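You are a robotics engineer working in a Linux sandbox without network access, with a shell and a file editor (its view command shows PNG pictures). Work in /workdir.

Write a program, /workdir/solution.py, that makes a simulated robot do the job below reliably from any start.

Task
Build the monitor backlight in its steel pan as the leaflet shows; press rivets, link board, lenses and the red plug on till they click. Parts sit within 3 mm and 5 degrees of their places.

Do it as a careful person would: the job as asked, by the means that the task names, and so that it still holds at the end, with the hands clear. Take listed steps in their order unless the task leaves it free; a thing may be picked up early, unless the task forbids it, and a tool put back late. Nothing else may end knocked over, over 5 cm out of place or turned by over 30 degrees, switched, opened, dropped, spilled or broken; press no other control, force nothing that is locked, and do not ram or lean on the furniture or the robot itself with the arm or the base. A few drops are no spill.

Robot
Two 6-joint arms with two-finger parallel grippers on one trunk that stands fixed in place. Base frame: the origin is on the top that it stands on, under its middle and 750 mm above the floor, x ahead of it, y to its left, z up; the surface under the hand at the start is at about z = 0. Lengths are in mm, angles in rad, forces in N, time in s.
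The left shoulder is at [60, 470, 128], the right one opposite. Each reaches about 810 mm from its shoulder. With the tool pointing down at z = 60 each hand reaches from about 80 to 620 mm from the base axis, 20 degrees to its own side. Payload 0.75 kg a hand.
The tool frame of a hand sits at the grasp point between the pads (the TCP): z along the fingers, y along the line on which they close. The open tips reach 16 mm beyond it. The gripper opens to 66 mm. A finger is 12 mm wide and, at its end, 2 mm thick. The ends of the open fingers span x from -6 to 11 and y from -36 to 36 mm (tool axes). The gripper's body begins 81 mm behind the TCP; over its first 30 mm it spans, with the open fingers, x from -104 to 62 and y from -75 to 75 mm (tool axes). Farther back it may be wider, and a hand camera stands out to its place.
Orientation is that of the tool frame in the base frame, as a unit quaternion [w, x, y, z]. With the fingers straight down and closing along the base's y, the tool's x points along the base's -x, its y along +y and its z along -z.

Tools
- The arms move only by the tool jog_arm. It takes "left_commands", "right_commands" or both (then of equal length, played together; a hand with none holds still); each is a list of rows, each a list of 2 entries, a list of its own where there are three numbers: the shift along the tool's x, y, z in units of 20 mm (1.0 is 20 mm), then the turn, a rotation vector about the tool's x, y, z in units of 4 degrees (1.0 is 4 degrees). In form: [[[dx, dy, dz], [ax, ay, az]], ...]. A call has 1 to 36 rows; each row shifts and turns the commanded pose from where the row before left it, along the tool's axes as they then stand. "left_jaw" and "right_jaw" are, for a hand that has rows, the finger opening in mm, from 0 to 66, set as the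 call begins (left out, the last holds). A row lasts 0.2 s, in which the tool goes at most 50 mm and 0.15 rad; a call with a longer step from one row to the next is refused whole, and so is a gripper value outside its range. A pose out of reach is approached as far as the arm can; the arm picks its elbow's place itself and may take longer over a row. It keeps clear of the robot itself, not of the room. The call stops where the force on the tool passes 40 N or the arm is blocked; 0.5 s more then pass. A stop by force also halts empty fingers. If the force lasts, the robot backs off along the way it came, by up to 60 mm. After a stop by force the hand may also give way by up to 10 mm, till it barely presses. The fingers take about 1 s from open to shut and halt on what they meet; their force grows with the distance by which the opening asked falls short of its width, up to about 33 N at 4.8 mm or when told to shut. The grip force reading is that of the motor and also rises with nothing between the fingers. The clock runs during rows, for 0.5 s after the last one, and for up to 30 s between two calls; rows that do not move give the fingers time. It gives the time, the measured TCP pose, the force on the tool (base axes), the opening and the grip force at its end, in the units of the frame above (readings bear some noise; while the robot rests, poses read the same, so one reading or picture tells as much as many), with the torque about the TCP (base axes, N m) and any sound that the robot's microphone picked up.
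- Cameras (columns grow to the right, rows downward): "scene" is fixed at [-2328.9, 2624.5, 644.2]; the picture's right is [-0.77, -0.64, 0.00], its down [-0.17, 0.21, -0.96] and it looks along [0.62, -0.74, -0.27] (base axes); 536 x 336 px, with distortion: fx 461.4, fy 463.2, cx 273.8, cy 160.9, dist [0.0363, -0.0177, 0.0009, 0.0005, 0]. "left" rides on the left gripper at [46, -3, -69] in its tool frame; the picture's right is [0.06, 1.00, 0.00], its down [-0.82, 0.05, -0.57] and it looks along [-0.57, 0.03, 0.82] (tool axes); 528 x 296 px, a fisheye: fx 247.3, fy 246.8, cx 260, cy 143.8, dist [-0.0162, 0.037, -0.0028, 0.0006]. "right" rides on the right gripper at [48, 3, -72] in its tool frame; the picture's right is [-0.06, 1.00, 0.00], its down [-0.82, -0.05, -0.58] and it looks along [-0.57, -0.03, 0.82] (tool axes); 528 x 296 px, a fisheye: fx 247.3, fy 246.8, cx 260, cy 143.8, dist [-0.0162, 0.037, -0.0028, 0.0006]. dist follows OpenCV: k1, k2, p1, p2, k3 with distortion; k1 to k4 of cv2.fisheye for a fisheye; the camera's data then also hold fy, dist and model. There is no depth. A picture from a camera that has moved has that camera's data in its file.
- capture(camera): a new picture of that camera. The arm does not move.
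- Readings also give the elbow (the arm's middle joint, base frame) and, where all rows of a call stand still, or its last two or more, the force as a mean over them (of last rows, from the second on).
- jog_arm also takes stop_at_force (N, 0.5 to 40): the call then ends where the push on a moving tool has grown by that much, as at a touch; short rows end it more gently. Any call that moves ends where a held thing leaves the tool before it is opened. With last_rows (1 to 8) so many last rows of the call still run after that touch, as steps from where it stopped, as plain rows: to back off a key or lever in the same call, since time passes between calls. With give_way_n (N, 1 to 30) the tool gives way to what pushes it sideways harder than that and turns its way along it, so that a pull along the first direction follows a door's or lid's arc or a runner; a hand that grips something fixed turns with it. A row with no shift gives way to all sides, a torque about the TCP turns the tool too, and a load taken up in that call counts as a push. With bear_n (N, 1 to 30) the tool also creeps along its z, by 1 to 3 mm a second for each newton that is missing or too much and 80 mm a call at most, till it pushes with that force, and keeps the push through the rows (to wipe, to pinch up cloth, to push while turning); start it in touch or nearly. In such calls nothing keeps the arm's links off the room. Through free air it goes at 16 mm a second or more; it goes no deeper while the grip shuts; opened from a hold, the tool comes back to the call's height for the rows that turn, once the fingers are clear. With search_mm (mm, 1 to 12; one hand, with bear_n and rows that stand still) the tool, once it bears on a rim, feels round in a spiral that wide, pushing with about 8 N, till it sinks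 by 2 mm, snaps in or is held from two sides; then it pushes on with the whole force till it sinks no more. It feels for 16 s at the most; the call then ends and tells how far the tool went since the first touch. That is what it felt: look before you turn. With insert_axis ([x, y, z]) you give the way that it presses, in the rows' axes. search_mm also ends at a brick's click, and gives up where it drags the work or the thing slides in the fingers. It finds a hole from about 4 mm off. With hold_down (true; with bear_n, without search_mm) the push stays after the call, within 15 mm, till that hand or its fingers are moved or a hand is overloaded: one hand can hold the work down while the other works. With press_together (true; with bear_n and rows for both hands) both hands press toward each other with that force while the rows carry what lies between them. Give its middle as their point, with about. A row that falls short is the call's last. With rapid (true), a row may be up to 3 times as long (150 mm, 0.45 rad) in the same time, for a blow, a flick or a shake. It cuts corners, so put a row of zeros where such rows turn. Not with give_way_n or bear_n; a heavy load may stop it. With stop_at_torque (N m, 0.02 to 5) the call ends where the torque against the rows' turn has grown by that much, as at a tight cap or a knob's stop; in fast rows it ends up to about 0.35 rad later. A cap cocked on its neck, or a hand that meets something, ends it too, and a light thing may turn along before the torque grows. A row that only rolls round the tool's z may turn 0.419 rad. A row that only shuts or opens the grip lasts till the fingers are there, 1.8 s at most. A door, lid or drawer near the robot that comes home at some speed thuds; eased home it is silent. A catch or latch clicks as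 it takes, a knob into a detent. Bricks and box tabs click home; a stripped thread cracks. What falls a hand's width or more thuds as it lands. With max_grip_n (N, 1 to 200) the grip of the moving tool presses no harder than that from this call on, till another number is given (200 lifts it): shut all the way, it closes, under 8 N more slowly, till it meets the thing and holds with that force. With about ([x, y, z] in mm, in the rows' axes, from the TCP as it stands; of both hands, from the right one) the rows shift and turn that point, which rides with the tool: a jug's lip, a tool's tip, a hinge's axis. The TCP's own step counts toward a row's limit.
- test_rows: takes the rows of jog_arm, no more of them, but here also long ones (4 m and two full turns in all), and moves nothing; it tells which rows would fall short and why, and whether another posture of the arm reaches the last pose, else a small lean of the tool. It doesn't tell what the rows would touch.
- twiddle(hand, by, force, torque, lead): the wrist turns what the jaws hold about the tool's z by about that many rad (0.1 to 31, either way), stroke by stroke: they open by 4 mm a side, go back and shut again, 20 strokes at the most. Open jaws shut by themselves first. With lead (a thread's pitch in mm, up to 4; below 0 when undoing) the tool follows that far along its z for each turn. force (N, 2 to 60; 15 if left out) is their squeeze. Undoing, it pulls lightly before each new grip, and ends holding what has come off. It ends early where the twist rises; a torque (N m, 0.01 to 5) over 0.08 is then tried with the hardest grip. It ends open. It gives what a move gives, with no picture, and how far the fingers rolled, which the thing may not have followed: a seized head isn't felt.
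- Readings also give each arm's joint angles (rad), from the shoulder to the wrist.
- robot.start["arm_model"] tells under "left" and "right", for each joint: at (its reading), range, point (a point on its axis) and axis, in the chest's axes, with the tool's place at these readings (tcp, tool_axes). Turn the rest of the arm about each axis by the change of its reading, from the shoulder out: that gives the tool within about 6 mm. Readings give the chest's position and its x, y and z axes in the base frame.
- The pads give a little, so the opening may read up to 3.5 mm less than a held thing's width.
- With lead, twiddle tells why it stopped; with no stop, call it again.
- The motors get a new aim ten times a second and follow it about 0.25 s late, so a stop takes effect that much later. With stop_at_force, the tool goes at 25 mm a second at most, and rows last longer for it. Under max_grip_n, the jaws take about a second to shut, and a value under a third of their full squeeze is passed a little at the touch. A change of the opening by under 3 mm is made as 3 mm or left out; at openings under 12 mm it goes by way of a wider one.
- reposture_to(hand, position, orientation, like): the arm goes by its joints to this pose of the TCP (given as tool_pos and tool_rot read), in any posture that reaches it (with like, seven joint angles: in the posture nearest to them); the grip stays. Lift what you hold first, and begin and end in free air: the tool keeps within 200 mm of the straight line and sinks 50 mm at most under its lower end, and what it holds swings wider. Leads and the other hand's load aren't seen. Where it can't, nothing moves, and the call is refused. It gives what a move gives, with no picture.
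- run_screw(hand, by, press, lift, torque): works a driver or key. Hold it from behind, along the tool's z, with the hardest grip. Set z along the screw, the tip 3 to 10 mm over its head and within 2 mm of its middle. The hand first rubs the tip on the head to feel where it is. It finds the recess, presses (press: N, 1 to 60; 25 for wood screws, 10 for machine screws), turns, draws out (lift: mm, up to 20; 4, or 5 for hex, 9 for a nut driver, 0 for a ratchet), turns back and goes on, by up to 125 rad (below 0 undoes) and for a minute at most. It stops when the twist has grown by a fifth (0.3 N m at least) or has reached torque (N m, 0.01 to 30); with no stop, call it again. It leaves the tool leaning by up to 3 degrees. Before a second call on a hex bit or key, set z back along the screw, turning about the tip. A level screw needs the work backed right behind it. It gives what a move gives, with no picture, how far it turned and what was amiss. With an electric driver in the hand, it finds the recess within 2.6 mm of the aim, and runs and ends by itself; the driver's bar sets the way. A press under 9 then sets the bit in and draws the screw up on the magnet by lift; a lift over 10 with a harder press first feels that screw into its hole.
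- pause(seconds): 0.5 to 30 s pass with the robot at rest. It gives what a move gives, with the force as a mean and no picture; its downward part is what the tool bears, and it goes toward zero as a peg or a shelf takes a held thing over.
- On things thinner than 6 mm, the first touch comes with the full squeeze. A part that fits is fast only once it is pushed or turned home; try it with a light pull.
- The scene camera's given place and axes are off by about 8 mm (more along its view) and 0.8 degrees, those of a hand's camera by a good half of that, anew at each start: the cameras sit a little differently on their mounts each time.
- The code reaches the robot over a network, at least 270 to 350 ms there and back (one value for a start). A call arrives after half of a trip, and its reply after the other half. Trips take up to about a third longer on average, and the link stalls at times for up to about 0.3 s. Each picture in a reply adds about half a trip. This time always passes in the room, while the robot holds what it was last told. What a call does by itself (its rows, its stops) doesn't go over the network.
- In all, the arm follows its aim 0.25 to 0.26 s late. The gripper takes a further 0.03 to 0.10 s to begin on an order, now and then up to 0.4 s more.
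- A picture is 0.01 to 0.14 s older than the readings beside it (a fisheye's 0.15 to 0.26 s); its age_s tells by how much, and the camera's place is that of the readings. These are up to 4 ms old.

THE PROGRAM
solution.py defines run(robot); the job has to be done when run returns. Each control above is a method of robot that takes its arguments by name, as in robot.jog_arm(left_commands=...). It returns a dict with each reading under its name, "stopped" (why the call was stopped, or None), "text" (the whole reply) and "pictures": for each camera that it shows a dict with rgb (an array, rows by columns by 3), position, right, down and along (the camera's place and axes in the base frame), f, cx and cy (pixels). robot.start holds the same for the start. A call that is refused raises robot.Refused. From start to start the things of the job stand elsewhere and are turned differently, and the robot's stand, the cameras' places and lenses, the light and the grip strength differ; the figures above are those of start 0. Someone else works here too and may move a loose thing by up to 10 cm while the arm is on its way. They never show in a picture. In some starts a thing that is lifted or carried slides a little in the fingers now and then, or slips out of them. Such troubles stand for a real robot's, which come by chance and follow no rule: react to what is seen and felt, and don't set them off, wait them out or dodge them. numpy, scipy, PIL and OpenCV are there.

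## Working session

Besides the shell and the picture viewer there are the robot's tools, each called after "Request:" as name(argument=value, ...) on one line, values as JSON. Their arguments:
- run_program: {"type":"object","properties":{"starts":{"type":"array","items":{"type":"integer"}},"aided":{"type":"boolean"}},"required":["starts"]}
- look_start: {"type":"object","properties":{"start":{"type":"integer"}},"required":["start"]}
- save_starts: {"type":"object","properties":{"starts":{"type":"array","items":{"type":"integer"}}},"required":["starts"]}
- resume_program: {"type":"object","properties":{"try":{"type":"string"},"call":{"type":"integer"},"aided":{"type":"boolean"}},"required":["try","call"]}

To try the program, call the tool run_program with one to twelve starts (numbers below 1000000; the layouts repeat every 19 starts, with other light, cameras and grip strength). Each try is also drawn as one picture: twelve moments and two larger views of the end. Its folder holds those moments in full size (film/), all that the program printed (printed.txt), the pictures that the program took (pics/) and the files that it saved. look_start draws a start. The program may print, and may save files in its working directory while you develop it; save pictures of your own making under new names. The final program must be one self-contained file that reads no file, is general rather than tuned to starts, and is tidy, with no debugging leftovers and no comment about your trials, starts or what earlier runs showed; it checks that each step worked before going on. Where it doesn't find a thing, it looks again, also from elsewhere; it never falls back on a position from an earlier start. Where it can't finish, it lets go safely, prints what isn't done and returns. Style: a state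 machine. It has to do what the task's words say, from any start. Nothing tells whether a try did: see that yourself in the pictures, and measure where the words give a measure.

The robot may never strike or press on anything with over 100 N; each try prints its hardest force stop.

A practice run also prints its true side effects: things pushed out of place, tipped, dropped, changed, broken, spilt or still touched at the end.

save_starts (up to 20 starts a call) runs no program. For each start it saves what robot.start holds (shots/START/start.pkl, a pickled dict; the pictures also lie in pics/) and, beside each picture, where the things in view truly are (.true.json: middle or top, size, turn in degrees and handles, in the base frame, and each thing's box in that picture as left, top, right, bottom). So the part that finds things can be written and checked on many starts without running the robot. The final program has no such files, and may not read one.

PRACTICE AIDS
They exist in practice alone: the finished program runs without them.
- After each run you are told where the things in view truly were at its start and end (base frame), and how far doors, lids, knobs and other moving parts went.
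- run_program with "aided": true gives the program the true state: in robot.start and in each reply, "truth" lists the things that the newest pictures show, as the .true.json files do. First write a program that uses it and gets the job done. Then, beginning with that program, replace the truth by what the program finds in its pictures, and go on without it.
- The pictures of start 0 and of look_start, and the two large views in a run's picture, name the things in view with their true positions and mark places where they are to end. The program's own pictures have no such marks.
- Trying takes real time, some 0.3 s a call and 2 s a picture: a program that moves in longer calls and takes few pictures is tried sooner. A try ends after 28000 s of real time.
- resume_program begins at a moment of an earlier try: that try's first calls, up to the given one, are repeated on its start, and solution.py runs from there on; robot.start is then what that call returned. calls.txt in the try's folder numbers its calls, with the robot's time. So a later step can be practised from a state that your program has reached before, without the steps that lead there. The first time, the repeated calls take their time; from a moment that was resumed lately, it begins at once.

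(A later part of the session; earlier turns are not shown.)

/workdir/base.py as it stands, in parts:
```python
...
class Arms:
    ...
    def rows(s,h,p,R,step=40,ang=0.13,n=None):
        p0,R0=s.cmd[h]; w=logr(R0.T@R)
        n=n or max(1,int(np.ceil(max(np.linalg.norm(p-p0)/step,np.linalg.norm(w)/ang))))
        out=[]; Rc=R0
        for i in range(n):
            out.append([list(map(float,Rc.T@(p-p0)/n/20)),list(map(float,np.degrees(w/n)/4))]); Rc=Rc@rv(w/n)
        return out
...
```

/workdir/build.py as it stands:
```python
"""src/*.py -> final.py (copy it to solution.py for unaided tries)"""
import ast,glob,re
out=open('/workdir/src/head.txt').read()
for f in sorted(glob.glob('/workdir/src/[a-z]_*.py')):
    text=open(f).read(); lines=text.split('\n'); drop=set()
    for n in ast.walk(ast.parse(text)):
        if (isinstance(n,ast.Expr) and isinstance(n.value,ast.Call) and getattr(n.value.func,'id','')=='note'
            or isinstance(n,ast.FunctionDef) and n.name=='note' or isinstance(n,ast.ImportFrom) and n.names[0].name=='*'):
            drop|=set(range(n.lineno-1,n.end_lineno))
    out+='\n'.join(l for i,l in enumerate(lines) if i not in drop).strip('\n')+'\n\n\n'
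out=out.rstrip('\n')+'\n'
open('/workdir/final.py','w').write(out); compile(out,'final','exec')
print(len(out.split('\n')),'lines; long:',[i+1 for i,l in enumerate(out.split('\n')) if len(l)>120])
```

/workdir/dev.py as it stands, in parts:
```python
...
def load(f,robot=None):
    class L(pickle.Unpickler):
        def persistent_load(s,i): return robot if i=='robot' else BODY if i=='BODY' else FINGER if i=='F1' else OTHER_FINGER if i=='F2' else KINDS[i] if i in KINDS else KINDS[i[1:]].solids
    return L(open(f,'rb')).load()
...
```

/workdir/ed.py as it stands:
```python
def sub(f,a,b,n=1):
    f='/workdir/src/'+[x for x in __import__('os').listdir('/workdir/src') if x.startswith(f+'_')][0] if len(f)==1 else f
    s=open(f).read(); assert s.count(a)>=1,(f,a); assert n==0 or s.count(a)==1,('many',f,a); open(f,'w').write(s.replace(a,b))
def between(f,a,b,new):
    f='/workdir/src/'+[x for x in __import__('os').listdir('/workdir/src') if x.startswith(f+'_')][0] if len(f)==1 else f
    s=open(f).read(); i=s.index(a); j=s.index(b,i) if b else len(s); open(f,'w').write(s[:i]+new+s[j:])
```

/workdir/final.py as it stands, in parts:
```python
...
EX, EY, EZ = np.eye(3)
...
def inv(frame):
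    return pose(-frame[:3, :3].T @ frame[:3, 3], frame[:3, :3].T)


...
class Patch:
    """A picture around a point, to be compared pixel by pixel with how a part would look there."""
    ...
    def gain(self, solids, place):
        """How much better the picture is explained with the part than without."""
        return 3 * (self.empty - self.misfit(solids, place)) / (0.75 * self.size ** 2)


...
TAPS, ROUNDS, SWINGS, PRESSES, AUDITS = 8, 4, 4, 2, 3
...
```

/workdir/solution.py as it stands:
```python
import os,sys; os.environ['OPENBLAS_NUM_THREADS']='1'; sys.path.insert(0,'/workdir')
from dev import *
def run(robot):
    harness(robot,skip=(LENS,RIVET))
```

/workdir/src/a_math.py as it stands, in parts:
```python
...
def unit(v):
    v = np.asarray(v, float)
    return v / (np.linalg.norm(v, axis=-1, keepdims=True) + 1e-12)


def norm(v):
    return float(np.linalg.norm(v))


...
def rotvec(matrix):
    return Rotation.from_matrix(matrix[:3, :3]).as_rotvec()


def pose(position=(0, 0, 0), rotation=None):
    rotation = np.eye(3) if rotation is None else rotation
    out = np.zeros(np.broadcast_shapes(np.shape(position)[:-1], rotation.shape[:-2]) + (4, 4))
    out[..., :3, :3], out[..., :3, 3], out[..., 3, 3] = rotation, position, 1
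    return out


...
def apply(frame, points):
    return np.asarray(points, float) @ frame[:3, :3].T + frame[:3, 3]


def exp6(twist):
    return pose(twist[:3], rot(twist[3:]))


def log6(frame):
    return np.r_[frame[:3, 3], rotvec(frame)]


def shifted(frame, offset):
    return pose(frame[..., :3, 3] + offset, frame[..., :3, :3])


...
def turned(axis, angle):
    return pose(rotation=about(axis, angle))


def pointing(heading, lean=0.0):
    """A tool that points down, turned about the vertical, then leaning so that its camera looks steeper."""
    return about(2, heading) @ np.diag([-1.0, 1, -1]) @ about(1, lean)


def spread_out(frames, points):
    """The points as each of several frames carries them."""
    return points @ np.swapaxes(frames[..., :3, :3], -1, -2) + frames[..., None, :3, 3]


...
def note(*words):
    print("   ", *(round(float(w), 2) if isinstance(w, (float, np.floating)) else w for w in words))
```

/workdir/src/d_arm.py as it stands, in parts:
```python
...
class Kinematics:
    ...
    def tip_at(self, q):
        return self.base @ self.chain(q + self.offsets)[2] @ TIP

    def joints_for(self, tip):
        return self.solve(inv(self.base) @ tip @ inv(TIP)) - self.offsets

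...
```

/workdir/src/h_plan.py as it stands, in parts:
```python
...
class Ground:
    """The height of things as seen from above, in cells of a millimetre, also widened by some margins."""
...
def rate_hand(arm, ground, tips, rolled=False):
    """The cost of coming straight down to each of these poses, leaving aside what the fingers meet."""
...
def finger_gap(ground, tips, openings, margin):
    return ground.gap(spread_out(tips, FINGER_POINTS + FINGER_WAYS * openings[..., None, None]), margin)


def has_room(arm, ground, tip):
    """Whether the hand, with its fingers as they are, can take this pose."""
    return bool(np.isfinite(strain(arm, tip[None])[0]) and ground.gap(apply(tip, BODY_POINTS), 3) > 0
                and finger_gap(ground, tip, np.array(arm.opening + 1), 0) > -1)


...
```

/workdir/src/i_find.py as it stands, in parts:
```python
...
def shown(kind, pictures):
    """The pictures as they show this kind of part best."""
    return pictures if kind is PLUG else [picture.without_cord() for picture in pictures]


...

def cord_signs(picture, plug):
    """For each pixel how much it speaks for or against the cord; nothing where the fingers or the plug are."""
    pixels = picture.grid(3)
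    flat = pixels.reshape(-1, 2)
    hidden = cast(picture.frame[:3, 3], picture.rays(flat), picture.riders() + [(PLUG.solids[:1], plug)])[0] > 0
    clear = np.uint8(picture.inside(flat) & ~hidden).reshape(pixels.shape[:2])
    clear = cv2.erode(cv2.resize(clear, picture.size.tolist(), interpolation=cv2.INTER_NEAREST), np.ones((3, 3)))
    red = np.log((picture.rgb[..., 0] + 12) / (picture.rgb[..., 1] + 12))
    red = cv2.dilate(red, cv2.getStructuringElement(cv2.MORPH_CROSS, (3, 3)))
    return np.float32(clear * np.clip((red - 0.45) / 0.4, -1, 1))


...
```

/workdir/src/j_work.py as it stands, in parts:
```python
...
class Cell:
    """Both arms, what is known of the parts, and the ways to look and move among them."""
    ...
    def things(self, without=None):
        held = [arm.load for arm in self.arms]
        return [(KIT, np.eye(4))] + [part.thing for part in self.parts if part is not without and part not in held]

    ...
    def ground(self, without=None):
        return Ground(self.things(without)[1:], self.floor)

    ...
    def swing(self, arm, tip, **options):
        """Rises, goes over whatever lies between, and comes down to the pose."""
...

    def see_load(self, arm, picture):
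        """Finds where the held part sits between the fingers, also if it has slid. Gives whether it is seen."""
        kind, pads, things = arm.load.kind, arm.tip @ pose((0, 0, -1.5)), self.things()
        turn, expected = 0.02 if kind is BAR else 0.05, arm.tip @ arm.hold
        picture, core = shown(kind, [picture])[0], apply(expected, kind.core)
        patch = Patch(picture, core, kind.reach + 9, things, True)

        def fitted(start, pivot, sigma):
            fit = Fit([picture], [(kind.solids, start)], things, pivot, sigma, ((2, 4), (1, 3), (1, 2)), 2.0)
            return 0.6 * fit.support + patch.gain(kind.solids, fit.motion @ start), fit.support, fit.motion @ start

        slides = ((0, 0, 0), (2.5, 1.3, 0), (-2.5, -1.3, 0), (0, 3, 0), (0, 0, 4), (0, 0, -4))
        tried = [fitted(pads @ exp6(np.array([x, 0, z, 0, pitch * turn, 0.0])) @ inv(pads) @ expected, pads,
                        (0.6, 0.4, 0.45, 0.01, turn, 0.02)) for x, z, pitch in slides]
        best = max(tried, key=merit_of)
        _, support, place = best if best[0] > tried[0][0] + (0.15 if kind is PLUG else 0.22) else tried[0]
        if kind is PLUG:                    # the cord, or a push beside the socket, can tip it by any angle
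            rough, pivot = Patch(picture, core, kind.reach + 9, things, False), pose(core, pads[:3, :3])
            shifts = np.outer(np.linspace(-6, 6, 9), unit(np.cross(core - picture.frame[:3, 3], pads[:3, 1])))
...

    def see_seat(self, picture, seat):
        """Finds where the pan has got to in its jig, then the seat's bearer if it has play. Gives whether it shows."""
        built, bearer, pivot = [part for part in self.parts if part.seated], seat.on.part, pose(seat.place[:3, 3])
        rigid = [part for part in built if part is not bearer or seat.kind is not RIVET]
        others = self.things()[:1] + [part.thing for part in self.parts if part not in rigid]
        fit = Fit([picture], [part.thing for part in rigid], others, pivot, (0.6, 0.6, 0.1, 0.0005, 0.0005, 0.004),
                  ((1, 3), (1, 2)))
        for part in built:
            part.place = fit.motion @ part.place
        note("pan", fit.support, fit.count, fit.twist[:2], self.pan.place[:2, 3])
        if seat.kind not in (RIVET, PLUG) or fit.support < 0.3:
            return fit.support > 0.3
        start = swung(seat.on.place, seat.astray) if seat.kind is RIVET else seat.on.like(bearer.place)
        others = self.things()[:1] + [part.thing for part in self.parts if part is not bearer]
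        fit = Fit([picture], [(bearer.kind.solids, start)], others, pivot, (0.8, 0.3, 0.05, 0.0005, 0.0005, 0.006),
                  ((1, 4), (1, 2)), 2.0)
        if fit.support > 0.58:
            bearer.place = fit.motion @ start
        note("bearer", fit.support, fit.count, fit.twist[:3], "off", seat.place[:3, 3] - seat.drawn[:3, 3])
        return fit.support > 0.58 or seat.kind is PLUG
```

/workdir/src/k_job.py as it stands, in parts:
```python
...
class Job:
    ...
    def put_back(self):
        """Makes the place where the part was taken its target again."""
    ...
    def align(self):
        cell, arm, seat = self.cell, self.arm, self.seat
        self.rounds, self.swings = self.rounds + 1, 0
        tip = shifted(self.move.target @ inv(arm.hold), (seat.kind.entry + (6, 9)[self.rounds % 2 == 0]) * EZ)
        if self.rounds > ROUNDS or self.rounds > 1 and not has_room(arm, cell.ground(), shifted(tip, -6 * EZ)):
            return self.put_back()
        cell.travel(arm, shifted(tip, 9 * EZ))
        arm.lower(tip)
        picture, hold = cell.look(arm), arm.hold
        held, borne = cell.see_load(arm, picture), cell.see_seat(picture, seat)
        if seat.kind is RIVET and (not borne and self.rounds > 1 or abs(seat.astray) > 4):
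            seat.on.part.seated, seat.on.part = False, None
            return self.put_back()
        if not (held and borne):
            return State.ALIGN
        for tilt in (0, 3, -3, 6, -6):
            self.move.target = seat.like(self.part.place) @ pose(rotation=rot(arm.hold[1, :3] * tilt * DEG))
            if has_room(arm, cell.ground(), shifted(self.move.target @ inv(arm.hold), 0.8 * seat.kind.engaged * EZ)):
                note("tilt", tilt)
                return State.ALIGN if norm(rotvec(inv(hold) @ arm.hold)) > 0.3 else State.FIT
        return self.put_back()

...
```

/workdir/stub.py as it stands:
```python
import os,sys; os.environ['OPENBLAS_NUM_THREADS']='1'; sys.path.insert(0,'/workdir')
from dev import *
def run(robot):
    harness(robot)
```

```bash
cd /workdir && grep -n "^class Patch" -A42 src/*.py | cut -d- -f3- ; cat > t133.py <<'E'
from dev import *
import contextlib,sys
def evaluate(f,see=None):
    c,arm,pic,truth,tilt=load(f); before=arm.tip@arm.hold
    with contextlib.redirect_stdout(io.StringIO()): ok=(see or Cell.see_load)(c,arm,pic)
    P=arm.tip@arm.hold; ray=unit(apply(P,PLUG.core)-pic.frame[:3,3]); e=truth-apply(P,PLUG.middle); e0=truth-apply(before,PLUG.middle)
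    view=np.arctan2(*(P[:3,:3].T@-ray)[1:])/DEG
    return dict(f=os.path.basename(f)[:-4],ok=ok,e=e,along=e@ray,e0=e0,tilt=np.arccos(P[2,2])/DEG,tilt0=np.arccos(before[2,2])/DEG,true=tilt,view=view,xclose=abs(arm.hold[1,0])>.7,lean=np.arctan2(arm.tip[2,0],-arm.tip[2,2])/DEG)
if __name__=='__main__':
    for f in sorted(glob.glob('/tmp/hold/*.pkl')):
        r=evaluate(f)
        if norm(r['e'])>1.9 or abs(r['tilt']-r['true'])>4: print(r['f'],r['ok'],r['e'].round(1),'along %.1f'%r['along'],'before',r['e0'].round(1),'tilt %.0f was %.0f true %d view %.0f lean %.0f'%(r['tilt'],r['tilt0'],r['true'],r['view'],r['lean']))
        else: print('.',end='')
E
OPENBLAS_NUM_THREADS=1 python3 t133.py
```

```text
src/b_vision.py:283:class Patch:
    """A picture around a point, to be compared pixel by pixel with how a part would look there."""
    # The light: on the background, its slopes and the part's shadow; on the part, by its normal; gloss; a tint.
    USUAL = np.array([1.1, 0, 0, -0.9, 0.35, -0.2, 0.13, 0.65, 25, 15, 0, 0, 0])
    WEIGHTS = np.diag(40 / np.array([0.1, 0.1, 0.1, 0.3, 0.12, 0.12, 0.1, 0.2, 10, 10, 0.05, 0.05, 0.05]) ** 2)
    SUN = unit((-0.3, 0.2, 1))

    def __init__(self, picture, middle, radius, things, fine):
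        self.eye, self.fine = picture.frame[:3, 3], fine
        half = radius * picture.focal[0] / norm(middle - self.eye)
        step = max(half / (24 if fine else 15), 1)
        offsets = np.stack(np.meshgrid(*[np.arange(-int(half / step), int(half / step) + 1) * step] * 2), -1)
        pixels, self.size = picture.project(middle).round() + offsets, len(offsets)
        self.rays, across = picture.rays(pixels).reshape(-1, 3), offsets.reshape(-1, 2) / half
        self.near, label, paint, normal = cast(self.eye, self.rays, things + picture.riders())
        self.points = self.eye + self.rays / np.maximum(self.near, 1e-3)[:, None]
        self.blur = np.hypot(picture.blur / step, 0.45)
        seen = picture.sample(pixels, cv2.GaussianBlur(picture.rgb, (0, 0), 0.45 * step))
        self.used = np.flatnonzero(picture.inside(pixels).ravel() & (np.linalg.norm(across, axis=1) < 1))
        behind = PAINT_RGB[paint] * (0.45 + 0.55 * np.clip(normal[:, 2:], 0, 1))
        for number in np.unique(label):
            mine = label == number
            behind[mine] = np.median(np.r_[seen.reshape(-1, 3)[mine], np.tile(behind[mine].mean(0), (20, 1))], 0)
        self.behind = np.float32(behind[..., None] * np.c_[np.ones(len(across)), across][:, None])
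        level = seen.mean(-1)
        self.noise = (1.5 + 0.015 * level + 0.2 * np.hypot(*np.gradient(level))).reshape(-1, 1)[self.used]
        self.seen = self.detail(seen).reshape(-1, 3)[self.used] / self.noise
        self.empty = self.misfit([], np.eye(4))

    def detail(self, image):
        """A fine patch plays down smooth shading, which is never quite as expected."""
        return image - np.float32(0.8) * cv2.GaussianBlur(image, (9, 9), 2.0) if self.fine else image

    def misfit(self, solids, place):
        """How badly the picture is explained with the part in this place, when the light is chosen well."""
        near, _, paint, normal = cast(self.eye, self.rays, [(solids, place)])
        mine, shadow = near > self.near, np.zeros(len(near))
        for solid in solids:
            to = apply(place, solid.centre) - self.points
            span = np.maximum(np.sum(to * to, 1), solid.bulk ** 2)
            shadow += solid.bulk ** 2 * np.maximum(to @ self.SUN, 0) ** 2 / span ** 2
        terms = np.zeros((len(near), 3, len(self.USUAL)), np.float32)
        terms[..., :3], terms[..., 3] = self.behind, self.behind[..., 0] * np.minimum(shadow, 1)[:, None]
..........033_144_273 True [-0.1 -4.9 -0.8] along 2.2 before [ 0.6 -4.3 -4.7] tilt 52 was 0 true 38 view 69 lean 12
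033_144_335 True [-0.1 -0.5 -1.9] along 2.0 before [ 0.8 -3.6 -6.4] tilt 38 was 0 true 41 view -20 lean 11
033_144_386 True [-0.1 -0.3 -1.6] along 1.6 before [ 0.6 -5.3 -5.8] tilt 49 was 0 true 44 view -32 lean 12
.033_145_240 True [ 0.2  0.7 -2.6] along 2.7 before [ 0.3 -0.5 -3.3] tilt 2 was 0 true 3 view -11 lean 40
033_145_273 True [-0.8  0.9  0.3] along -0.0 before [-1.3  2.7  2.3] tilt 15 was 0 true 25 view -0 lean 42
.033_145_327 True [-0.9  5.   3.7] along -2.5 before [-0.4  4.2  3.8] tilt 1 was 1 true 104 view -13 lean 40
..033_145_378 True [-0.4 -0.2  1. ] along -1.0 before [-0.   4.8  4.1] tilt 101 was 0 true 95 view 94 lean 33
033_145_397 True [ 23.2   0.4 -38.2] along 41.5 before [ 23.7   1.3 -38.1] tilt 61 was 59 true 90 view -8 lean -25
...034_149_539 True [-0.7  1.5  0.7] along -0.3 before [-1.1  1.7  1.1] tilt 4 was 0 true 12 view -8 lean 39
....034_155_691 True [-0.2 -0.3 -0.8] along -0.3 before [-0.3  0.2 -1.4] tilt 5 was 0 true 1 view -84 lean -60
...034_163_583 True [-1.  -1.2 -2.2] along 2.5 before [-0.6 -1.8 -2.3] tilt 2 was 1 true 8 view 13 lean 9
.......035_181_606 True [ 0.2  0.4 -2.2] along 2.2 before [-0.1 -0.  -2.8] tilt 1 was 0 true 1 view -14 lean 40
....035_187_497 True [ 0.4  1.  -1.6] along 1.8 before [ 0.5  1.5 -1.8] tilt 1 was 0 true 0 view -17 lean 40
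.037_190_242 True [-0.8  3.9 -1.7] along 3.1 before [-0.1 -0.2 -3.2] tilt 5 was 0 true 16 view -27 lean 50
...037_201_228 True [-0.7 -2.9 -7. ] along 7.2 before [-0.5 -3.  -6.6] tilt 0 was 0 true 11 view 5 lean 20
037_201_277 True [-1.8 -1.8 -4.8] along 5.1 before [-1.8 -1.7 -5. ] tilt 0 was 0 true 15 view 5 lean 20
037_201_344 True [-2.3 -1.5 -5.3] along 5.6 before [-1.9 -1.6 -4.7] tilt 5 was 0 true 12 view 0 lean 21
...037_208_216 True [-0.4 -0.3 -2. ] along 1.9 before [-0.6 -1.5 -5.1] tilt 1 was 1 true 4 view -18 lean 41
.....
```

```bash
cd /workdir && cat > t134.py <<'E'
from dev import *
import sys
# merit landscape of the held plug over depth and pitch
for tag in sys.argv[1:]:
    c,arm,picture,truth,tilt=load(f'/tmp/hold/{tag}.pkl'); kind=PLUG; pads,things=arm.tip@pose((0,0,-1.5)),c.things(); expected=arm.tip@arm.hold
    picture,core=shown(kind,[picture])[0],apply(expected,kind.core); patch=Patch(picture,core,kind.reach+9,things,True); ray=unit(core-picture.frame[:3,3]); across=unit(np.cross(ray,pads[:3,1]))
    rough=Patch(picture,core,kind.reach+9,things,False)
    print(tag,'true along %.1f'%((truth-apply(expected,kind.middle))@ray),'tilt',tilt)
    for d in (-2,0,2,4,6,8):
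        row=[]
        for pitch in (-24,-16,-8,0,8,16,24):
            pv=pose(core,pads[:3,:3]); t=shifted(pv@turned(1,pitch*DEG)@inv(pv)@expected,d*ray)
            t=max((shifted(t,s*across) for s in np.arange(-5,5.1,1.25)),key=lambda p:rough.gain(kind.solids,p))
            frame=pose(apply(t,kind.core),np.c_[np.cross(pads[:3,1],ray),pads[:3,1],ray]); frame[:3,:3]=Rotation.from_matrix(frame[:3,:3]).as_matrix()
            fit=Fit([picture],[(kind.solids,t)],things,frame,(1.5,.5,.05,.01,.005,.02),((1,3),(1,2)),2.0); P=fit.motion@t
            row.append('%.2f/%.2f(%.0f)'%(fit.support,patch.gain(kind.solids,P),norm(apply(P,kind.middle)-truth)))
        print('  ',d,*row)
E
OPENBLAS_NUM_THREADS=1 python3 t134.py 037_201_228 037_190_242 034_163_583 034_149_539 035_181_606
```

```text
037_201_228 true along 6.9 tilt 11
   -2 0.48/0.22(9) 0.54/0.20(9) 0.64/0.26(9) 0.66/0.32(9) 0.39/0.26(9) 0.37/0.19(9) 0.33/0.19(9)
   0 0.55/0.26(7) 0.56/0.29(7) 0.71/0.26(7) 0.63/0.38(7) 0.44/0.31(7) 0.36/0.22(7) 0.35/0.22(8)
   2 0.58/0.28(5) 0.57/0.36(5) 0.60/0.36(5) 0.64/0.41(5) 0.49/0.37(5) 0.33/0.27(5) 0.34/0.25(6)
   4 0.57/0.30(4) 0.72/0.35(3) 0.75/0.40(3) 0.70/0.41(3) 0.23/0.30(3) 0.32/0.28(4) 0.33/0.29(4)
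   6 0.52/0.32(3) 0.86/0.39(2) 0.79/0.41(1) 0.86/0.47(2) 0.36/0.39(2) 0.36/0.32(2) 0.45/0.32(3)
   8 0.52/0.37(2) 0.86/0.39(2) 0.86/0.42(1) 0.91/0.47(2) 0.39/0.36(2) 0.48/0.35(3) 0.54/0.30(2)
037_190_242 true along 2.8 tilt 16
   -2 0.49/-0.43(7) 0.59/-0.37(6) 0.83/-0.29(6) 0.58/-0.23(5) 0.76/-0.02(5) 0.63/-0.10(5) 0.66/-0.21(5)
   0 0.58/-0.41(5) 0.63/-0.35(5) 0.78/-0.26(4) 0.52/-0.11(4) 0.80/0.01(3) 0.68/-0.06(3) 0.59/-0.18(3)
   2 0.56/-0.39(4) 0.59/-0.32(3) 0.52/-0.24(3) 0.72/-0.13(2) 0.82/0.00(2) 0.90/-0.02(1) 0.67/-0.18(1)
   4 0.57/-0.35(3) 0.58/-0.30(3) 0.77/-0.27(4) 0.81/-0.14(2) 0.82/-0.01(2) 0.98/-0.02(1) 0.81/-0.18(2)
   6 0.50/-0.32(4) 0.55/-0.30(4) 0.59/-0.29(5) 0.80/-0.13(4) 0.67/-0.01(4) 0.97/-0.02(3) 0.96/-0.15(4)
   8 0.44/-0.29(5) 0.54/-0.30(6) 0.52/-0.28(6) 0.72/-0.12(6) 0.76/-0.03(5) 0.82/-0.03(5) 0.98/-0.16(6)
034_163_583 true along 2.7 tilt 8
   -2 0.57/-0.06(5) 0.52/0.01(5) 0.46/0.03(5) 0.51/-0.05(5) 0.52/-0.26(6) 0.47/-0.27(6) 0.50/-0.21(6)
   0 0.60/-0.01(3) 0.50/0.03(3) 0.46/0.07(3) 0.61/-0.01(3) 0.57/-0.21(4) 0.58/-0.23(5) 0.33/-0.29(3)
   2 0.71/0.02(2) 0.76/0.04(2) 0.62/0.09(1) 0.59/0.02(1) 0.42/-0.06(2) 0.65/-0.19(4) 0.30/-0.23(1)
   4 0.69/0.06(3) 0.58/-0.09(2) 0.77/0.10(2) 0.50/0.06(2) 0.58/-0.05(2) 0.59/-0.15(4) 0.55/-0.10(2)
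   6 0.52/0.08(4) 0.39/-0.04(3) 0.75/0.10(4) 0.41/0.09(3) 0.57/-0.04(3) 0.49/-0.14(5) 0.56/-0.17(5)
   8 0.31/-0.05(6) 0.41/-0.05(5) 0.47/-0.01(5) 0.26/-0.12(6) 0.54/-0.11(6) 0.43/-0.17(6) 0.50/-0.21(6)
034_149_539 true along -0.7 tilt 12
   -2 0.24/0.01(5) 0.58/0.03(4) 0.51/-0.02(4) 0.82/0.14(3) 0.88/0.24(2) 0.61/0.00(2) 0.46/-0.23(2)
   0 0.45/0.03(4) 0.48/0.02(4) 0.62/0.11(3) 0.65/0.17(3) 0.89/0.29(1) 0.94/0.20(1) 0.56/-0.23(1)
   2 0.51/0.00(5) 0.49/0.06(4) 0.75/0.10(4) 0.58/0.22(3) 0.90/0.28(3) 0.88/0.18(3) 0.56/-0.22(3)
   4 0.45/-0.02(6) 0.46/0.00(6) 0.69/0.04(6) 0.75/0.20(5) 0.76/0.21(5) 0.79/0.16(5) 0.35/0.09(5)
   6 0.41/-0.02(7) 0.51/0.03(7) 0.40/0.08(7) 0.79/0.18(7) 0.68/0.11(7) 0.78/0.12(7) 0.55/0.13(7)
   8 0.48/-0.04(9) 0.51/0.02(9) 0.62/-0.03(9) 0.53/0.16(9) 0.65/0.09(9) 0.65/0.09(9) 0.81/0.11(9)
035_181_606 true along 2.7 tilt 1
   -2 0.59/0.25(6) 0.72/0.37(5) 0.64/0.43(5) 0.75/0.62(5) 0.50/0.61(5) 0.81/0.47(6) 0.59/0.36(6)
   0 0.66/0.16(5) 0.76/0.38(4) 0.73/0.41(3) 0.86/0.70(3) 0.53/0.69(3) 0.90/0.53(4) 0.65/0.42(4)
   2 0.60/0.15(4) 0.74/0.38(2) 0.77/0.41(2) 0.95/0.69(1) 0.65/0.72(1) 0.96/0.56(3) 0.56/0.45(3)
   4 0.53/0.26(2) 0.49/0.36(2) 0.69/0.44(2) 0.77/0.71(1) 0.89/0.70(2) 0.95/0.54(3) 0.64/0.45(4)
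   6 0.43/0.25(3) 0.42/0.33(3) 0.41/0.33(3) 0.60/0.65(3) 0.84/0.66(4) 0.88/0.53(4) 0.51/0.44(5)
   8 0.39/0.26(5) 0.34/0.35(5) 0.56/0.46(5) 0.66/0.61(5) 0.77/0.62(6) 0.84/0.46(6) 0.43/0.41(6)
```

```bash
cd /workdir && cat > t135.py <<'E'
from dev import *
import sys
from t133 import evaluate
out={}
for f in sorted(glob.glob('/tmp/hold/*.pkl'))[int(sys.argv[1])::2]:
    old=evaluate(f)
    c,arm,picture,truth,tilt=load(f); kind=PLUG; pads,things=arm.tip@pose((0,0,-1.5)),c.things(); expected=arm.tip@arm.hold
    picture,core=shown(kind,[picture])[0],apply(expected,kind.core); patch=Patch(picture,core,kind.reach+9,things,True); ray=unit(core-picture.frame[:3,3]); across=unit(np.cross(ray,pads[:3,1]))
    ray=np.cross(pads[:3,1],across); rough=Patch(picture,core,kind.reach+9,things,False); rows=[]; t0=time.process_time()
    for pitch in np.r_[-108:-35:12,-24:25:8,36:109:12]:
        pv=pose(core,pads[:3,:3]); t=pv@turned(1,pitch*DEG)@inv(pv)@expected
        t=max((shifted(t,s*across+2*ray) for s in np.linspace(-6,6,9)),key=lambda p:rough.gain(kind.solids,p))
        for d in (-2.5,0,2.5,5,7.5):
            s=shifted(t,(d-2)*ray)
            for k,sig in enumerate(((1.5,.4,.6,.01,.04,.02),(1.5,.4,1.5,.01,.1,.02))):
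                fit=Fit([picture],[(kind.solids,s)],things,pose(apply(s,kind.core),np.c_[across,pads[:3,1],np.cross(across,pads[:3,1])]),sig,((2,4),(1,3),(1,2)),2.0); P=fit.motion@s
                m=apply(P,kind.core)-core
                rows.append((k,pitch,d,fit.support,patch.gain(kind.solids,P),m@ray,m@across,rotvec(P@inv(expected))@pads[:3,1]/DEG,*(apply(P,kind.middle)-truth),*P[:3,2]))
    out[old['f']]=(old,np.array(rows))
pickle.dump(out,open(f'/tmp/holdfits{sys.argv[1]}.pkl','wb')); print(time.process_time()-t0)
E
export OPENBLAS_NUM_THREADS=1; time (python3 t135.py 0 & python3 t135.py 1; wait)
cat > t136.py <<'E'
import pickle,numpy as np,itertools
D={**pickle.load(open('/tmp/holdfits0.pkl','rb')),**pickle.load(open('/tmp/holdfits1.pkl','rb'))}; D.pop('033_145_397',None)
def stats(E):
    E=np.array(E); h=np.hypot(E[:,0],E[:,1]); return 'xy rms %.2f p90 %.2f max %.1f | z rms %.2f | tilt rms %.1f med %.1f n>5 %d'%(np.sqrt(np.mean(np.minimum(h,4)**2)),np.percentile(h,90),h.max(),np.sqrt(np.mean(E[:,2]**2)),np.sqrt(np.mean(np.minimum(abs(E[:,3]),15)**2)),np.median(abs(E[:,3])),(abs(E[:,3])>5).sum())
print('old',stats([(*o['e'],o['tilt']-o['true']) for o,_ in D.values()]))
def pick(r,k,ws,wd,wp,T,cap=.1,depths=None):
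    r=r[r[:,0]==k]
    if depths is not None: r=r[np.isin(r[:,2],depths)]
    s=ws*r[:,3]+r[:,4]-wd*np.hypot(r[:,5]-1,r[:,6])-np.minimum(wp*abs(r[:,7]),cap); b=s.argmax()
    w=np.exp((s-s[b])/T)*(abs(r[:,7]-r[b,7])<17); m=w@r/w.sum(); return (*m[8:11],np.degrees(np.arccos(m[13]/np.linalg.norm(m[11:14]))))
if __name__=='__main__':
  res=[]
  for k,ws,wd,wp,T in itertools.product((0,1),(.3,.6),(.005,.012,.025),(.002,.005,.01),(.001,.02,.05)):
    E=[np.subtract(pick(r,k,ws,wd,wp,T),(0,0,0,o['true'])) for o,r in D.values()]; A=np.array(E)
    res.append((np.mean(np.minimum(np.hypot(A[:,0],A[:,1]),4)**2)+.3*np.mean(np.minimum(abs(A[:,2]),5)**2)+.05*np.mean(np.minimum(abs(A[:,3]),15)**2),(k,ws,wd,wp,T),stats(E)))
  res.sort()
  for r in res[:10]+res[20::20]: print('%.2f'%r[0],*r[1:])
E
python3 t136.py
```

```text
7.446690136000001
6.736983274000011
old xy rms 1.29 p90 1.59 max 5.1 | z rms 1.72 | tilt rms 4.5 med 0.9 n>5 11
1.71 (1, 0.6, 0.005, 0.01, 0.05) xy rms 0.94 p90 1.41 max 2.6 | z rms 0.88 | tilt rms 3.4 med 1.0 n>5 5
1.83 (0, 0.6, 0.012, 0.002, 0.05) xy rms 1.01 p90 1.59 max 2.4 | z rms 0.86 | tilt rms 3.4 med 1.7 n>5 7
1.85 (0, 0.6, 0.005, 0.002, 0.05) xy rms 1.03 p90 1.68 max 2.2 | z rms 0.81 | tilt rms 3.5 med 1.8 n>5 8
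1.93 (1, 0.6, 0.005, 0.01, 0.02) xy rms 0.99 p90 1.51 max 2.7 | z rms 0.89 | tilt rms 3.8 med 1.4 n>5 7
2.08 (0, 0.6, 0.005, 0.002, 0.02) xy rms 1.08 p90 1.81 max 2.5 | z rms 0.76 | tilt rms 3.8 med 1.7 n>5 10
2.12 (1, 0.6, 0.012, 0.01, 0.05) xy rms 1.05 p90 1.38 max 5.9 | z rms 0.93 | tilt rms 3.9 med 1.1 n>5 6
2.13 (1, 0.6, 0.025, 0.01, 0.05) xy rms 1.04 p90 1.36 max 5.9 | z rms 0.98 | tilt rms 3.9 med 1.0 n>5 6
2.13 (1, 0.6, 0.005, 0.005, 0.05) xy rms 1.07 p90 1.50 max 4.2 | z rms 0.95 | tilt rms 3.8 med 1.3 n>5 6
2.14 (0, 0.6, 0.012, 0.002, 0.02) xy rms 1.07 p90 1.76 max 2.7 | z rms 0.85 | tilt rms 3.9 med 1.7 n>5 9
2.16 (1, 0.6, 0.012, 0.002, 0.05) xy rms 1.08 p90 1.51 max 3.9 | z rms 0.97 | tilt rms 3.8 med 1.6 n>5 6
2.44 (1, 0.6, 0.005, 0.002, 0.02) xy rms 1.15 p90 1.69 max 4.0 | z rms 0.99 | tilt rms 4.1 med 1.6 n>5 9
2.66 (0, 0.6, 0.025, 0.01, 0.05) xy rms 1.14 p90 1.44 max 5.9 | z rms 1.16 | tilt rms 4.4 med 1.3 n>5 8
2.86 (1, 0.3, 0.025, 0.01, 0.05) xy rms 1.15 p90 1.47 max 5.9 | z rms 1.26 | tilt rms 4.6 med 1.0 n>5 7
3.01 (1, 0.3, 0.025, 0.01, 0.02) xy rms 1.17 p90 1.51 max 6.0 | z rms 1.31 | tilt rms 4.8 med 1.2 n>5 9
3.46 (0, 0.3, 0.025, 0.01, 0.001) xy rms 1.25 p90 2.05 max 6.0 | z rms 1.55 | tilt rms 4.9 med 1.5 n>5 11
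real	4m39.315s
user	8m55.767s
sys	0m0.253s
```

```bash
cd /workdir && cat > t137.py <<'E'
from t136 import *
res=[]
for k,ws,wd,wp,cap,T,dp in itertools.product((0,1),(.6,1),(.005,.012),(.005,.01),(.1,.15),(.05,.08),((-2.5,0,2.5,5,7.5),(0,2.5,5),(0,5),(0,2.5,5,7.5))):
    E=[np.subtract(pick(r,k,ws,wd,wp,T,cap,dp),(0,0,0,o['true'])) for o,r in D.values()]; A=np.array(E)
    res.append((np.mean(np.minimum(np.hypot(A[:,0],A[:,1]),4)**2)+.3*np.mean(np.minimum(abs(A[:,2]),5)**2)+.05*np.mean(np.minimum(abs(A[:,3]),15)**2),(k,ws,wd,wp,cap,T,dp),stats(E)))
res.sort()
for r in res[:12]+res[30::40]: print('%.2f'%r[0],*r[1:])
for f,(o,r) in D.items():
    e=pick(r,*res[0][1][:4],res[0][1][5],res[0][1][4],res[0][1][6])
    if abs(e[3]-o['true'])>4 or np.hypot(*e[:2])>1.7: print(f,np.round(e,1),o['true'],'old',o['e'].round(1),round(o['tilt']),'view',round(o['view']))
E
python3 t137.py
```

```text
old xy rms 1.29 p90 1.59 max 5.1 | z rms 1.72 | tilt rms 4.5 med 0.9 n>5 11
1.60 (1, 1, 0.012, 0.01, 0.1, 0.08, (0, 2.5, 5, 7.5)) xy rms 0.94 p90 1.39 max 2.5 | z rms 0.84 | tilt rms 3.2 med 1.3 n>5 4
1.61 (1, 1, 0.005, 0.01, 0.1, 0.08, (0, 2.5, 5, 7.5)) xy rms 0.94 p90 1.40 max 2.5 | z rms 0.83 | tilt rms 3.2 med 1.5 n>5 4
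1.63 (1, 0.6, 0.005, 0.01, 0.1, 0.08, (0, 2.5, 5, 7.5)) xy rms 0.93 p90 1.42 max 2.5 | z rms 0.85 | tilt rms 3.3 med 1.1 n>5 5
1.63 (1, 1, 0.005, 0.01, 0.15, 0.08, (0, 2.5, 5, 7.5)) xy rms 0.94 p90 1.39 max 2.6 | z rms 0.85 | tilt rms 3.3 med 1.2 n>5 5
1.64 (1, 1, 0.012, 0.01, 0.1, 0.08, (-2.5, 0, 2.5, 5, 7.5)) xy rms 0.94 p90 1.36 max 2.6 | z rms 0.86 | tilt rms 3.3 med 1.3 n>5 4
1.65 (1, 1, 0.012, 0.005, 0.1, 0.08, (0, 2.5, 5, 7.5)) xy rms 0.96 p90 1.46 max 2.6 | z rms 0.83 | tilt rms 3.2 med 1.4 n>5 4
1.65 (1, 1, 0.005, 0.01, 0.1, 0.08, (-2.5, 0, 2.5, 5, 7.5)) xy rms 0.95 p90 1.40 max 2.6 | z rms 0.85 | tilt rms 3.3 med 1.3 n>5 4
1.66 (1, 0.6, 0.005, 0.01, 0.1, 0.08, (-2.5, 0, 2.5, 5, 7.5)) xy rms 0.93 p90 1.40 max 2.5 | z rms 0.87 | tilt rms 3.3 med 1.0 n>5 5
1.66 (1, 1, 0.005, 0.01, 0.1, 0.05, (0, 2.5, 5, 7.5)) xy rms 0.96 p90 1.42 max 2.6 | z rms 0.83 | tilt rms 3.3 med 1.4 n>5 5
1.66 (1, 1, 0.012, 0.01, 0.1, 0.05, (0, 2.5, 5, 7.5)) xy rms 0.95 p90 1.40 max 2.6 | z rms 0.84 | tilt rms 3.3 med 1.2 n>5 5
1.66 (1, 1, 0.012, 0.01, 0.1, 0.08, (0, 2.5, 5)) xy rms 0.94 p90 1.35 max 2.6 | z rms 0.89 | tilt rms 3.3 med 1.3 n>5 4
1.67 (1, 1, 0.005, 0.01, 0.15, 0.08, (-2.5, 0, 2.5, 5, 7.5)) xy rms 0.94 p90 1.35 max 2.6 | z rms 0.87 | tilt rms 3.3 med 1.2 n>5 5
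1.77 (1, 1, 0.005, 0.01, 0.15, 0.05, (-2.5, 0, 2.5, 5, 7.5)) xy rms 0.97 p90 1.41 max 2.7 | z rms 0.88 | tilt rms 3.5 med 1.1 n>5 5
1.95 (0, 1, 0.005, 0.01, 0.15, 0.05, (0, 5)) xy rms 1.02 p90 1.48 max 2.7 | z rms 0.97 | tilt rms 3.6 med 1.4 n>5 6
2.13 (0, 1, 0.012, 0.01, 0.1, 0.08, (-2.5, 0, 2.5, 5, 7.5)) xy rms 1.09 p90 1.46 max 4.9 | z rms 0.86 | tilt rms 3.8 med 1.4 n>5 6
2.25 (1, 1, 0.012, 0.005, 0.1, 0.05, (0, 5)) xy rms 1.12 p90 1.58 max 4.9 | z rms 0.88 | tilt rms 3.9 med 1.4 n>5 8
2.47 (1, 0.6, 0.012, 0.005, 0.15, 0.08, (0, 2.5, 5, 7.5)) xy rms 1.15 p90 1.48 max 5.9 | z rms 0.98 | tilt rms 4.2 med 1.3 n>5 7
2.61 (0, 0.6, 0.012, 0.01, 0.15, 0.08, (-2.5, 0, 2.5, 5, 7.5)) xy rms 1.18 p90 1.42 max 5.9 | z rms 0.96 | tilt rms 4.4 med 1.3 n>5 9
037_201_277 [1.6 1.2 3.4 4.9] 15 old [-1.8 -1.8 -4.8] 0 view 5
033_144_591 [ 0.  -0.3 -0.1  2.6] 7 old [-0.1 -0.3  0.8] 4 view -49
033_145_273 [ 0.7 -2.4  0.7  8.1] 25 old [-0.8  0.9  0.3] 15 view 0
033_145_327 [ 0.6 -1.  -0.6 97.4] 104 old [-0.9  5.   3.7] 1 view -13
034_149_539 [ 0.7 -0.8 -1.3  7.4] 12 old [-0.7  1.5  0.7] 4 view -8
037_201_228 [1.2 2.1 1.1 1. ] 11 old [-0.7 -2.9 -7. ] 0 view 5
```

```bash
cd /workdir && grep -n "^def \|^class " src/i_find.py && python3 - <<'E'
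from ed import *
between('j','    def see_load(','    def see_seat(','''    def see_load(self, arm, picture):
        """Finds where the held part sits between the fingers, also if it has slid. Gives whether it is seen."""
        kind, pads, expected = arm.load.kind, arm.tip @ pose((0, 0, -1.5)), arm.tip @ arm.hold
        find = held_plug if kind is PLUG else held_part
        support, place = find(kind, expected, pads, shown(kind, [picture])[0], self.things())
        note("held", support, log6(inv(pads) @ place @ inv(expected) @ pads) * np.repeat([1, 1 / DEG], 3))
        if support > 0.3:
            arm.load.place, arm.hold = place, inv(arm.tip) @ place
        return support > 0.3

''')
sub('i','def cord_signs(','''def held_part(kind, expected, pads, picture, things):
    """How well a part is seen between the pads, where it may have slid a little, and its pose."""
    patch = Patch(picture, apply(expected, kind.core), kind.reach + 9, things, True)
    turn, tried = 0.02 if kind is BAR else 0.05, []
    for x, z, pitch in ((0, 0, 0), (2.5, 1.3, 0), (-2.5, -1.3, 0), (0, 3, 0), (0, 0, 4), (0, 0, -4)):
        start = pads @ exp6(np.array([x, 0, z, 0, pitch * turn, 0.0])) @ inv(pads) @ expected
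        fit = Fit([picture], [(kind.solids, start)], things, pads, (0.6, 0.4, 0.45, 0.01, turn, 0.02),
                  ((2, 4), (1, 3), (1, 2)), 2.0)
        tried.append((0.6 * fit.support + patch.gain(kind.solids, fit.motion @ start), fit.support, fit.motion @ start))
    best = max(tried, key=merit_of)
    return (best if best[0] > tried[0][0] + 0.22 else tried[0])[1:]


def held_plug(kind, expected, pads, picture, things):
    """The same for the plug, which its cord, or a push beside the socket, can draw out and tip by any angle."""
    core, axis, tried = apply(expected, kind.core), pads[:3, 1], []
    rough, patch = (Patch(picture, core, kind.reach + 9, things, fine) for fine in (False, True))
    across = unit(np.cross(picture.frame[:3, 3] - core, axis))
    away = np.cross(across, axis)
    pivot = pose(core, np.c_[across, axis, away])
    for tipped in pivot @ turned(1, np.r_[-108:-35:12, -24:25:8, 36:109:12] * DEG) @ inv(pivot) @ expected:
        starts = shifted(tipped, 2 * away + np.outer(np.linspace(-6, 6, 9), across))
        likeliest = max(starts, key=lambda place: rough.gain(kind.solids, place))
        for start in shifted(likeliest, np.outer((-2, 0.5, 3, 5.5), away)):
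            fit = Fit([picture], [(kind.solids, start)], things, pose(apply(start, kind.core), pivot[:3, :3]),
                      (1.5, 0.4, 1.5, 0.01, 0.1, 0.02), ((2, 4), (1, 3), (1, 2)), 2.0)
            place = fit.motion @ start
            unlikely = (0.012 * norm(apply(place, kind.core) - core - away)
                        + min(0.57 * norm(rotvec(inv(expected) @ place)), 0.1))
            tried.append((fit.support + patch.gain(kind.solids, place) - unlikely, fit.support, place))
    top, support, best = max(tried, key=merit_of)
    offs = np.array([log6(inv(best) @ place) for _, _, place in tried])
    weights = np.exp([(merit - top) / 0.08 for merit, _, _ in tried]) * (np.linalg.norm(offs[:, 3:], axis=1) < 0.3)
    return support, best @ exp6(np.average(offs, 0, weights))


def cord_signs(''')
E
cat > t138.py <<'E'
from t133 import *
E=[]
for f in sorted(glob.glob('/tmp/hold/*.pkl'))[int(sys.argv[1])::2]:
    r=evaluate(f)
    if '145_397' not in f: E.append((*r['e'],r['tilt']-r['true']))
pickle.dump(E,open(f'/tmp/E{sys.argv[1]}.pkl','wb')); print(time.process_time())
E
export OPENBLAS_NUM_THREADS=1; python3 t138.py 0 & python3 t138.py 1; wait; python3 -c "
from t136 import *
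print('new',stats(sum((pickle.load(open(f'/tmp/E{k}.pkl','rb')) for k in (0,1)),[])))"
```

```text
14:def hues(rgb):
18:def stencil(length, width, turn, step):
28:class Traces:
120:class Locator:
184:def alike(kind, place, other):
191:def distinct(kind, rated, count):
200:def grounded(kind, place, ground):
204:def dropped(kind, place, ground):
216:def guesses_for(kind, middle, heading, ground):
229:def refine(kind, place, pictures, others, sigma=(1.5, 1.5, 0.7, 0.05, 0.05, 0.1), stages=((1, 3), (1, 2)), most=300):
235:def confirm(kind, place, pictures, others, sigma):
244:def shown(kind, pictures):
249:def best_views(pictures, point, count):
260:def cord_near(part, pictures):
273:def cord_signs(picture, plug):
285:def trace_cord(plug, pictures, ground, beam=500):
91.440682329
93.908655683
old xy rms 1.29 p90 1.59 max 5.1 | z rms 1.72 | tilt rms 4.5 med 0.9 n>5 11
new xy rms 0.94 p90 1.38 max 2.5 | z rms 0.83 | tilt rms 3.2 med 1.3 n>5 4
```

```bash
cd /workdir && cat > t139.py <<'E'
from dev import *
import sys
rng=np.random.default_rng(int(sys.argv[1])); job,_=load(['runs/037_start190/ck263_ALIGN.pkl','runs/037_start207/ck277_ALIGN.pkl'][int(sys.argv[1])%2]); c=job.cell; plug=job.part; hold=job.arm.hold
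for a in c.arms: a.load=None
g=c.ground(plug); c.ground=lambda w=None: Ground(under=g)
def sample(arm,withplug):
    while True:
        p=np.c_[rng.uniform(-30,150,200),rng.uniform(-60,170,200),rng.uniform(10,50,200)] if withplug else np.c_[rng.uniform(-170,200,200),rng.uniform(-420,280,200),rng.uniform(10,90,200)]
        t=pose(p,pointing(rng.uniform(-np.pi,np.pi,200),rng.uniform(-68,57,200)*DEG)); k=rate_hand(arm,g,t); ok=np.isfinite(k)&(finger_gap(g,t,np.full(200,20.),1)>0)
        if ok.any(): return t[ok][0],k[ok][0]
bad=0; N=0; t0=time.time()
while time.time()-t0<150:
    arm=c.arms[rng.integers(2)]; wp=rng.random()<.5; arm.load,arm.hold=(plug if wp else None),hold; (A,ka),(B,kb)=sample(arm,wp),sample(arm,wp); B=shifted(B,rng.uniform(15,35)*EZ)
    q0=arm.joints_for(A); type(arm).joints=property(lambda s:q0); type(arm).opening=property(lambda s:20.); out=[]
    arm.follow=lambda path,**o: out.extend(path); c.swing(arm,B); N+=1
    P=np.array([q0]+out); fine=np.concatenate([np.linspace(a,b,4)[1:] for a,b in zip(P,P[1:])]); T=np.array([arm.tip_at(q) for q in fine])
    gb=g.gap(spread_out(T,BODY_POINTS),0).min(); gf=finger_gap(g,T,np.full(len(T),20.),0).min(); jump=np.abs(np.diff(P,axis=0)).max(); end=norm((T[-1]-B)[:3,3]); extra=np.abs(np.diff(P,axis=0)).sum(0).max()-np.abs(P[-1]-P[0]).max()
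    pull=np.linalg.norm(T[:,:3,3]-OUTLET,axis=1).max()-max(norm(A[:3,3]-OUTLET),norm(B[:3,3]-OUTLET),140) if wp else 0
    if gb<1 or gf<-1 or jump>.7 or end>3 or extra>1.5 or pull>15:
        bad+=1
        if bad<14: print(arm.side,wp,A[:3,3].round(),B[:3,3].round(),'cost %.1f %.1f body %.0f fing %.0f jump %.2f end %.0f extra %.1f pull %.0f'%(ka,kb,gb,gf,jump,end,extra,pull),P[0].round(1),P[-1].round(1))
print(bad,'of',N)
E
export OPENBLAS_NUM_THREADS=1; python3 t139.py 0 > /tmp/o1 2>&1 & python3 t139.py 1 > /tmp/o2 2>&1; wait; cat /tmp/o1 /tmp/o2
```

```text
left True [-15. 153.  13.] [-24. 167.  41.] cost 0.9 0.3 body 26 fing 10 jump 0.68 end 0 extra 1.8 pull -3 [ 0.5  0.6  1.7  0.9  1.2 -2.2] [ 0.6  0.4  1.7  0.5  1.1 -1.9]
right True [ 5.  7. 30.] [-27. -51.  71.] cost 1.3 2.5 body 54 fing 28 jump 0.13 end 0 extra 0.0 pull 29 [ 0.9  1.   0.7  0.3  1.6 -1.9] [ 1.   0.2  2.2 -2.7  0.4  2.8]
right True [-11.  33.  28.] [65. -1. 68.] cost 3.0 2.4 body 11 fing 18 jump 0.15 end 0 extra 0.0 pull 36 [ 0.7  1.1  0.6  1.1  1.6 -1.9] [ 1.1  0.5  1.7 -1.8  0.6  2.1]
left True [ 61. 168.  26.] [ 11. 159.  74.] cost 0.0 0.1 body 84 fing 24 jump 0.72 end 0 extra 1.2 pull -24 [ 0.7  0.5  1.4 -0.   1.2  0.3] [0.7 0.6 1.2 0.1 1.6 0.5]
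right True [-11. -51.  28.] [13. 14. 62.] cost 0.9 2.1 body 28 fing 19 jump 0.87 end 0 extra 1.7 pull 4 [ 0.6  0.6  1.6  1.2  1.1 -2.1] [ 0.6  0.7  1.4  1.4  1.1 -2.1]
left False [-131.   68.   42.] [-161.  -34.   54.] cost 1.0 2.8 body -703 fing 36 jump 0.24 end 0 extra 0.0 pull 0 [ 1.5  0.3  2.1 -1.4  0.8  2.2] [ 1.2  0.3  2.1  2.8  0.4 -2.8]
left True [  6. 160.  19.] [-17. 155.  41.] cost 0.2 0.3 body 35 fing 16 jump 0.92 end 0 extra 1.9 pull -16 [ 1.   0.6  1.4 -0.4  1.4 -0.9] [ 1.1  0.4  1.7 -0.6  1.1 -1.2]
right True [ -5. -55.  42.] [ -3. -37.  29.] cost 0.4 1.2 body 48 fing 16 jump 0.73 end 0 extra 2.1 pull 3 [ 1.   0.4  1.6 -0.1  0.9 -2.8] [ 1.   0.4  1.8 -0.5  0.4 -2.5]
right True [-10. -52.  43.] [ 32. -48.  64.] cost 0.5 1.0 body 46 fing 29 jump 0.12 end 0 extra 0.0 pull 33 [ 1.2  0.9  1.  -0.7  1.7 -1.2] [ 0.5  0.9  1.   1.   1.6 -2. ]
right True [-25.   3.  27.] [ 71. -47.  63.] cost 1.6 2.8 body 30 fing 11 jump 0.14 end 0 extra 0.0 pull 60 [ 1.2  1.   0.6 -0.5  1.7  1.9] [ 0.7  0.4  2.   2.4  0.5 -2.7]
left False [ 14. -38.  35.] [-147.   74.   73.] cost 0.2 0.9 body -606 fing 29 jump 0.16 end 0 extra 0.0 pull 0 [ 1.   0.6  1.3 -0.   0.6  0. ] [ 1.5  0.2  2.1 -1.2  0.9  2.1]
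right False [ -86. -132.   48.] [-136.  -79.   82.] cost 0.4 1.4 body -623 fing 39 jump 0.15 end 0 extra 0.3 pull 0 [ 1.   0.8  1.1 -0.1  1.9 -0.3] [ 1.5  0.2  2.1 -1.2  1.  -1.1]
12 of 7181
right True [20.  4. 29.] [ 10. -51.  80.] cost 0.8 1.2 body 34 fing 24 jump 0.65 end 0 extra 1.6 pull -0 [ 1.2  0.8  1.3 -1.   0.9  1.6] [ 1.1  0.4  1.7 -0.9  0.5  1.2]
right True [  0. -50.  43.] [ 21. -37.  75.] cost 2.9 0.8 body 36 fing 31 jump 0.13 end 0 extra 0.0 pull 19 [ 1.   0.4  2.  -2.8  0.3  2.8] [ 1.   0.8  0.7 -0.1  1.5 -2.2]
right True [-15. -58.  38.] [-25.  -9.  68.] cost 3.2 1.4 body 11 fing 22 jump 0.14 end 0 extra -0.0 pull 39 [0.9 0.4 2.  2.6 0.3 0.4] [ 1.2  1.   0.6 -0.6  1.6  1.6]
left True [  8. -44.  32.] [ 20. -50.  80.] cost 0.9 1.6 body 34 fing 24 jump 0.12 end 0 extra 0.0 pull 36 [ 0.7  0.6  1.6  1.2  0.7 -1.8] [ 1.   1.   0.4 -0.   1.7 -1. ]
right True [ 1. 30. 40.] [  7. -56.  53.] cost 2.0 0.6 body 12 fing 27 jump 0.13 end 0 extra 0.0 pull 25 [ 0.7  0.9  1.   1.3  1.2 -1.9] [ 1.2  0.8  0.9 -0.7  1.5  1.7]
right False [-121. -178.   45.] [-147. -192.   90.] cost 0.2 0.9 body -386 fing 38 jump 0.11 end 0 extra 0.0 pull 0 [ 1.2  0.4  1.7 -0.3  1.4 -0.9] [ 1.6  0.1  2.2 -1.   1.1 -1.1]
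right True [-5.  0. 44.] [-29. -37.  61.] cost 2.1 1.1 body 22 fing 30 jump 0.72 end 0 extra 1.0 pull -0 [0.9 0.5 1.7 1.7 0.3 1.2] [0.9 0.4 1.8 1.1 0.5 1.7]
right True [ 13. -24.  32.] [-27. -19.  51.] cost 0.4 0.4 body 60 fing 27 jump 0.90 end 0 extra 1.6 pull -9 [ 1.1  0.6  1.4 -0.4  0.7 -2.3] [ 1.2  0.6  1.4 -0.5  0.9 -2. ]
8 of 7064
```

```bash
cd /workdir && python3 - <<'E'
from ed import *
sub('k','''        tip = shifted(self.move.target @ inv(arm.hold), (seat.kind.entry + (6, 9)[self.rounds % 2 == 0]) * EZ)
        if self.rounds > ROUNDS or self.rounds > 1 and not has_room(arm, cell.ground(), shifted(tip, -6 * EZ)):
            return self.put_back()
''','''        tip = shifted(self.move.target @ inv(arm.hold), seat.kind.entry * EZ)
        if self.rounds > ROUNDS or self.rounds > 1 and not has_room(arm, cell.ground(), tip):
            return self.put_back()
        tip = shifted(tip, (6 if self.rounds % 2 else 9) * EZ)
''')
E
python3 build.py; python3 /tmp/unused.py | cut -c1-300; cp -r src bak/src_038; cp stub.py solution.py
```

```text
2443 lines; long: []
unused def survey 2146
unused def choose 2155
unused def inspect 2174
unused def align 2264
unused def push 2305
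unused def line_up 2325
unused def check 2336
unused def press 2365
unused def audit 2391
unused def recover 2407
unused def give_up 2430
unused def finish 2436
unused local plan_move row
```

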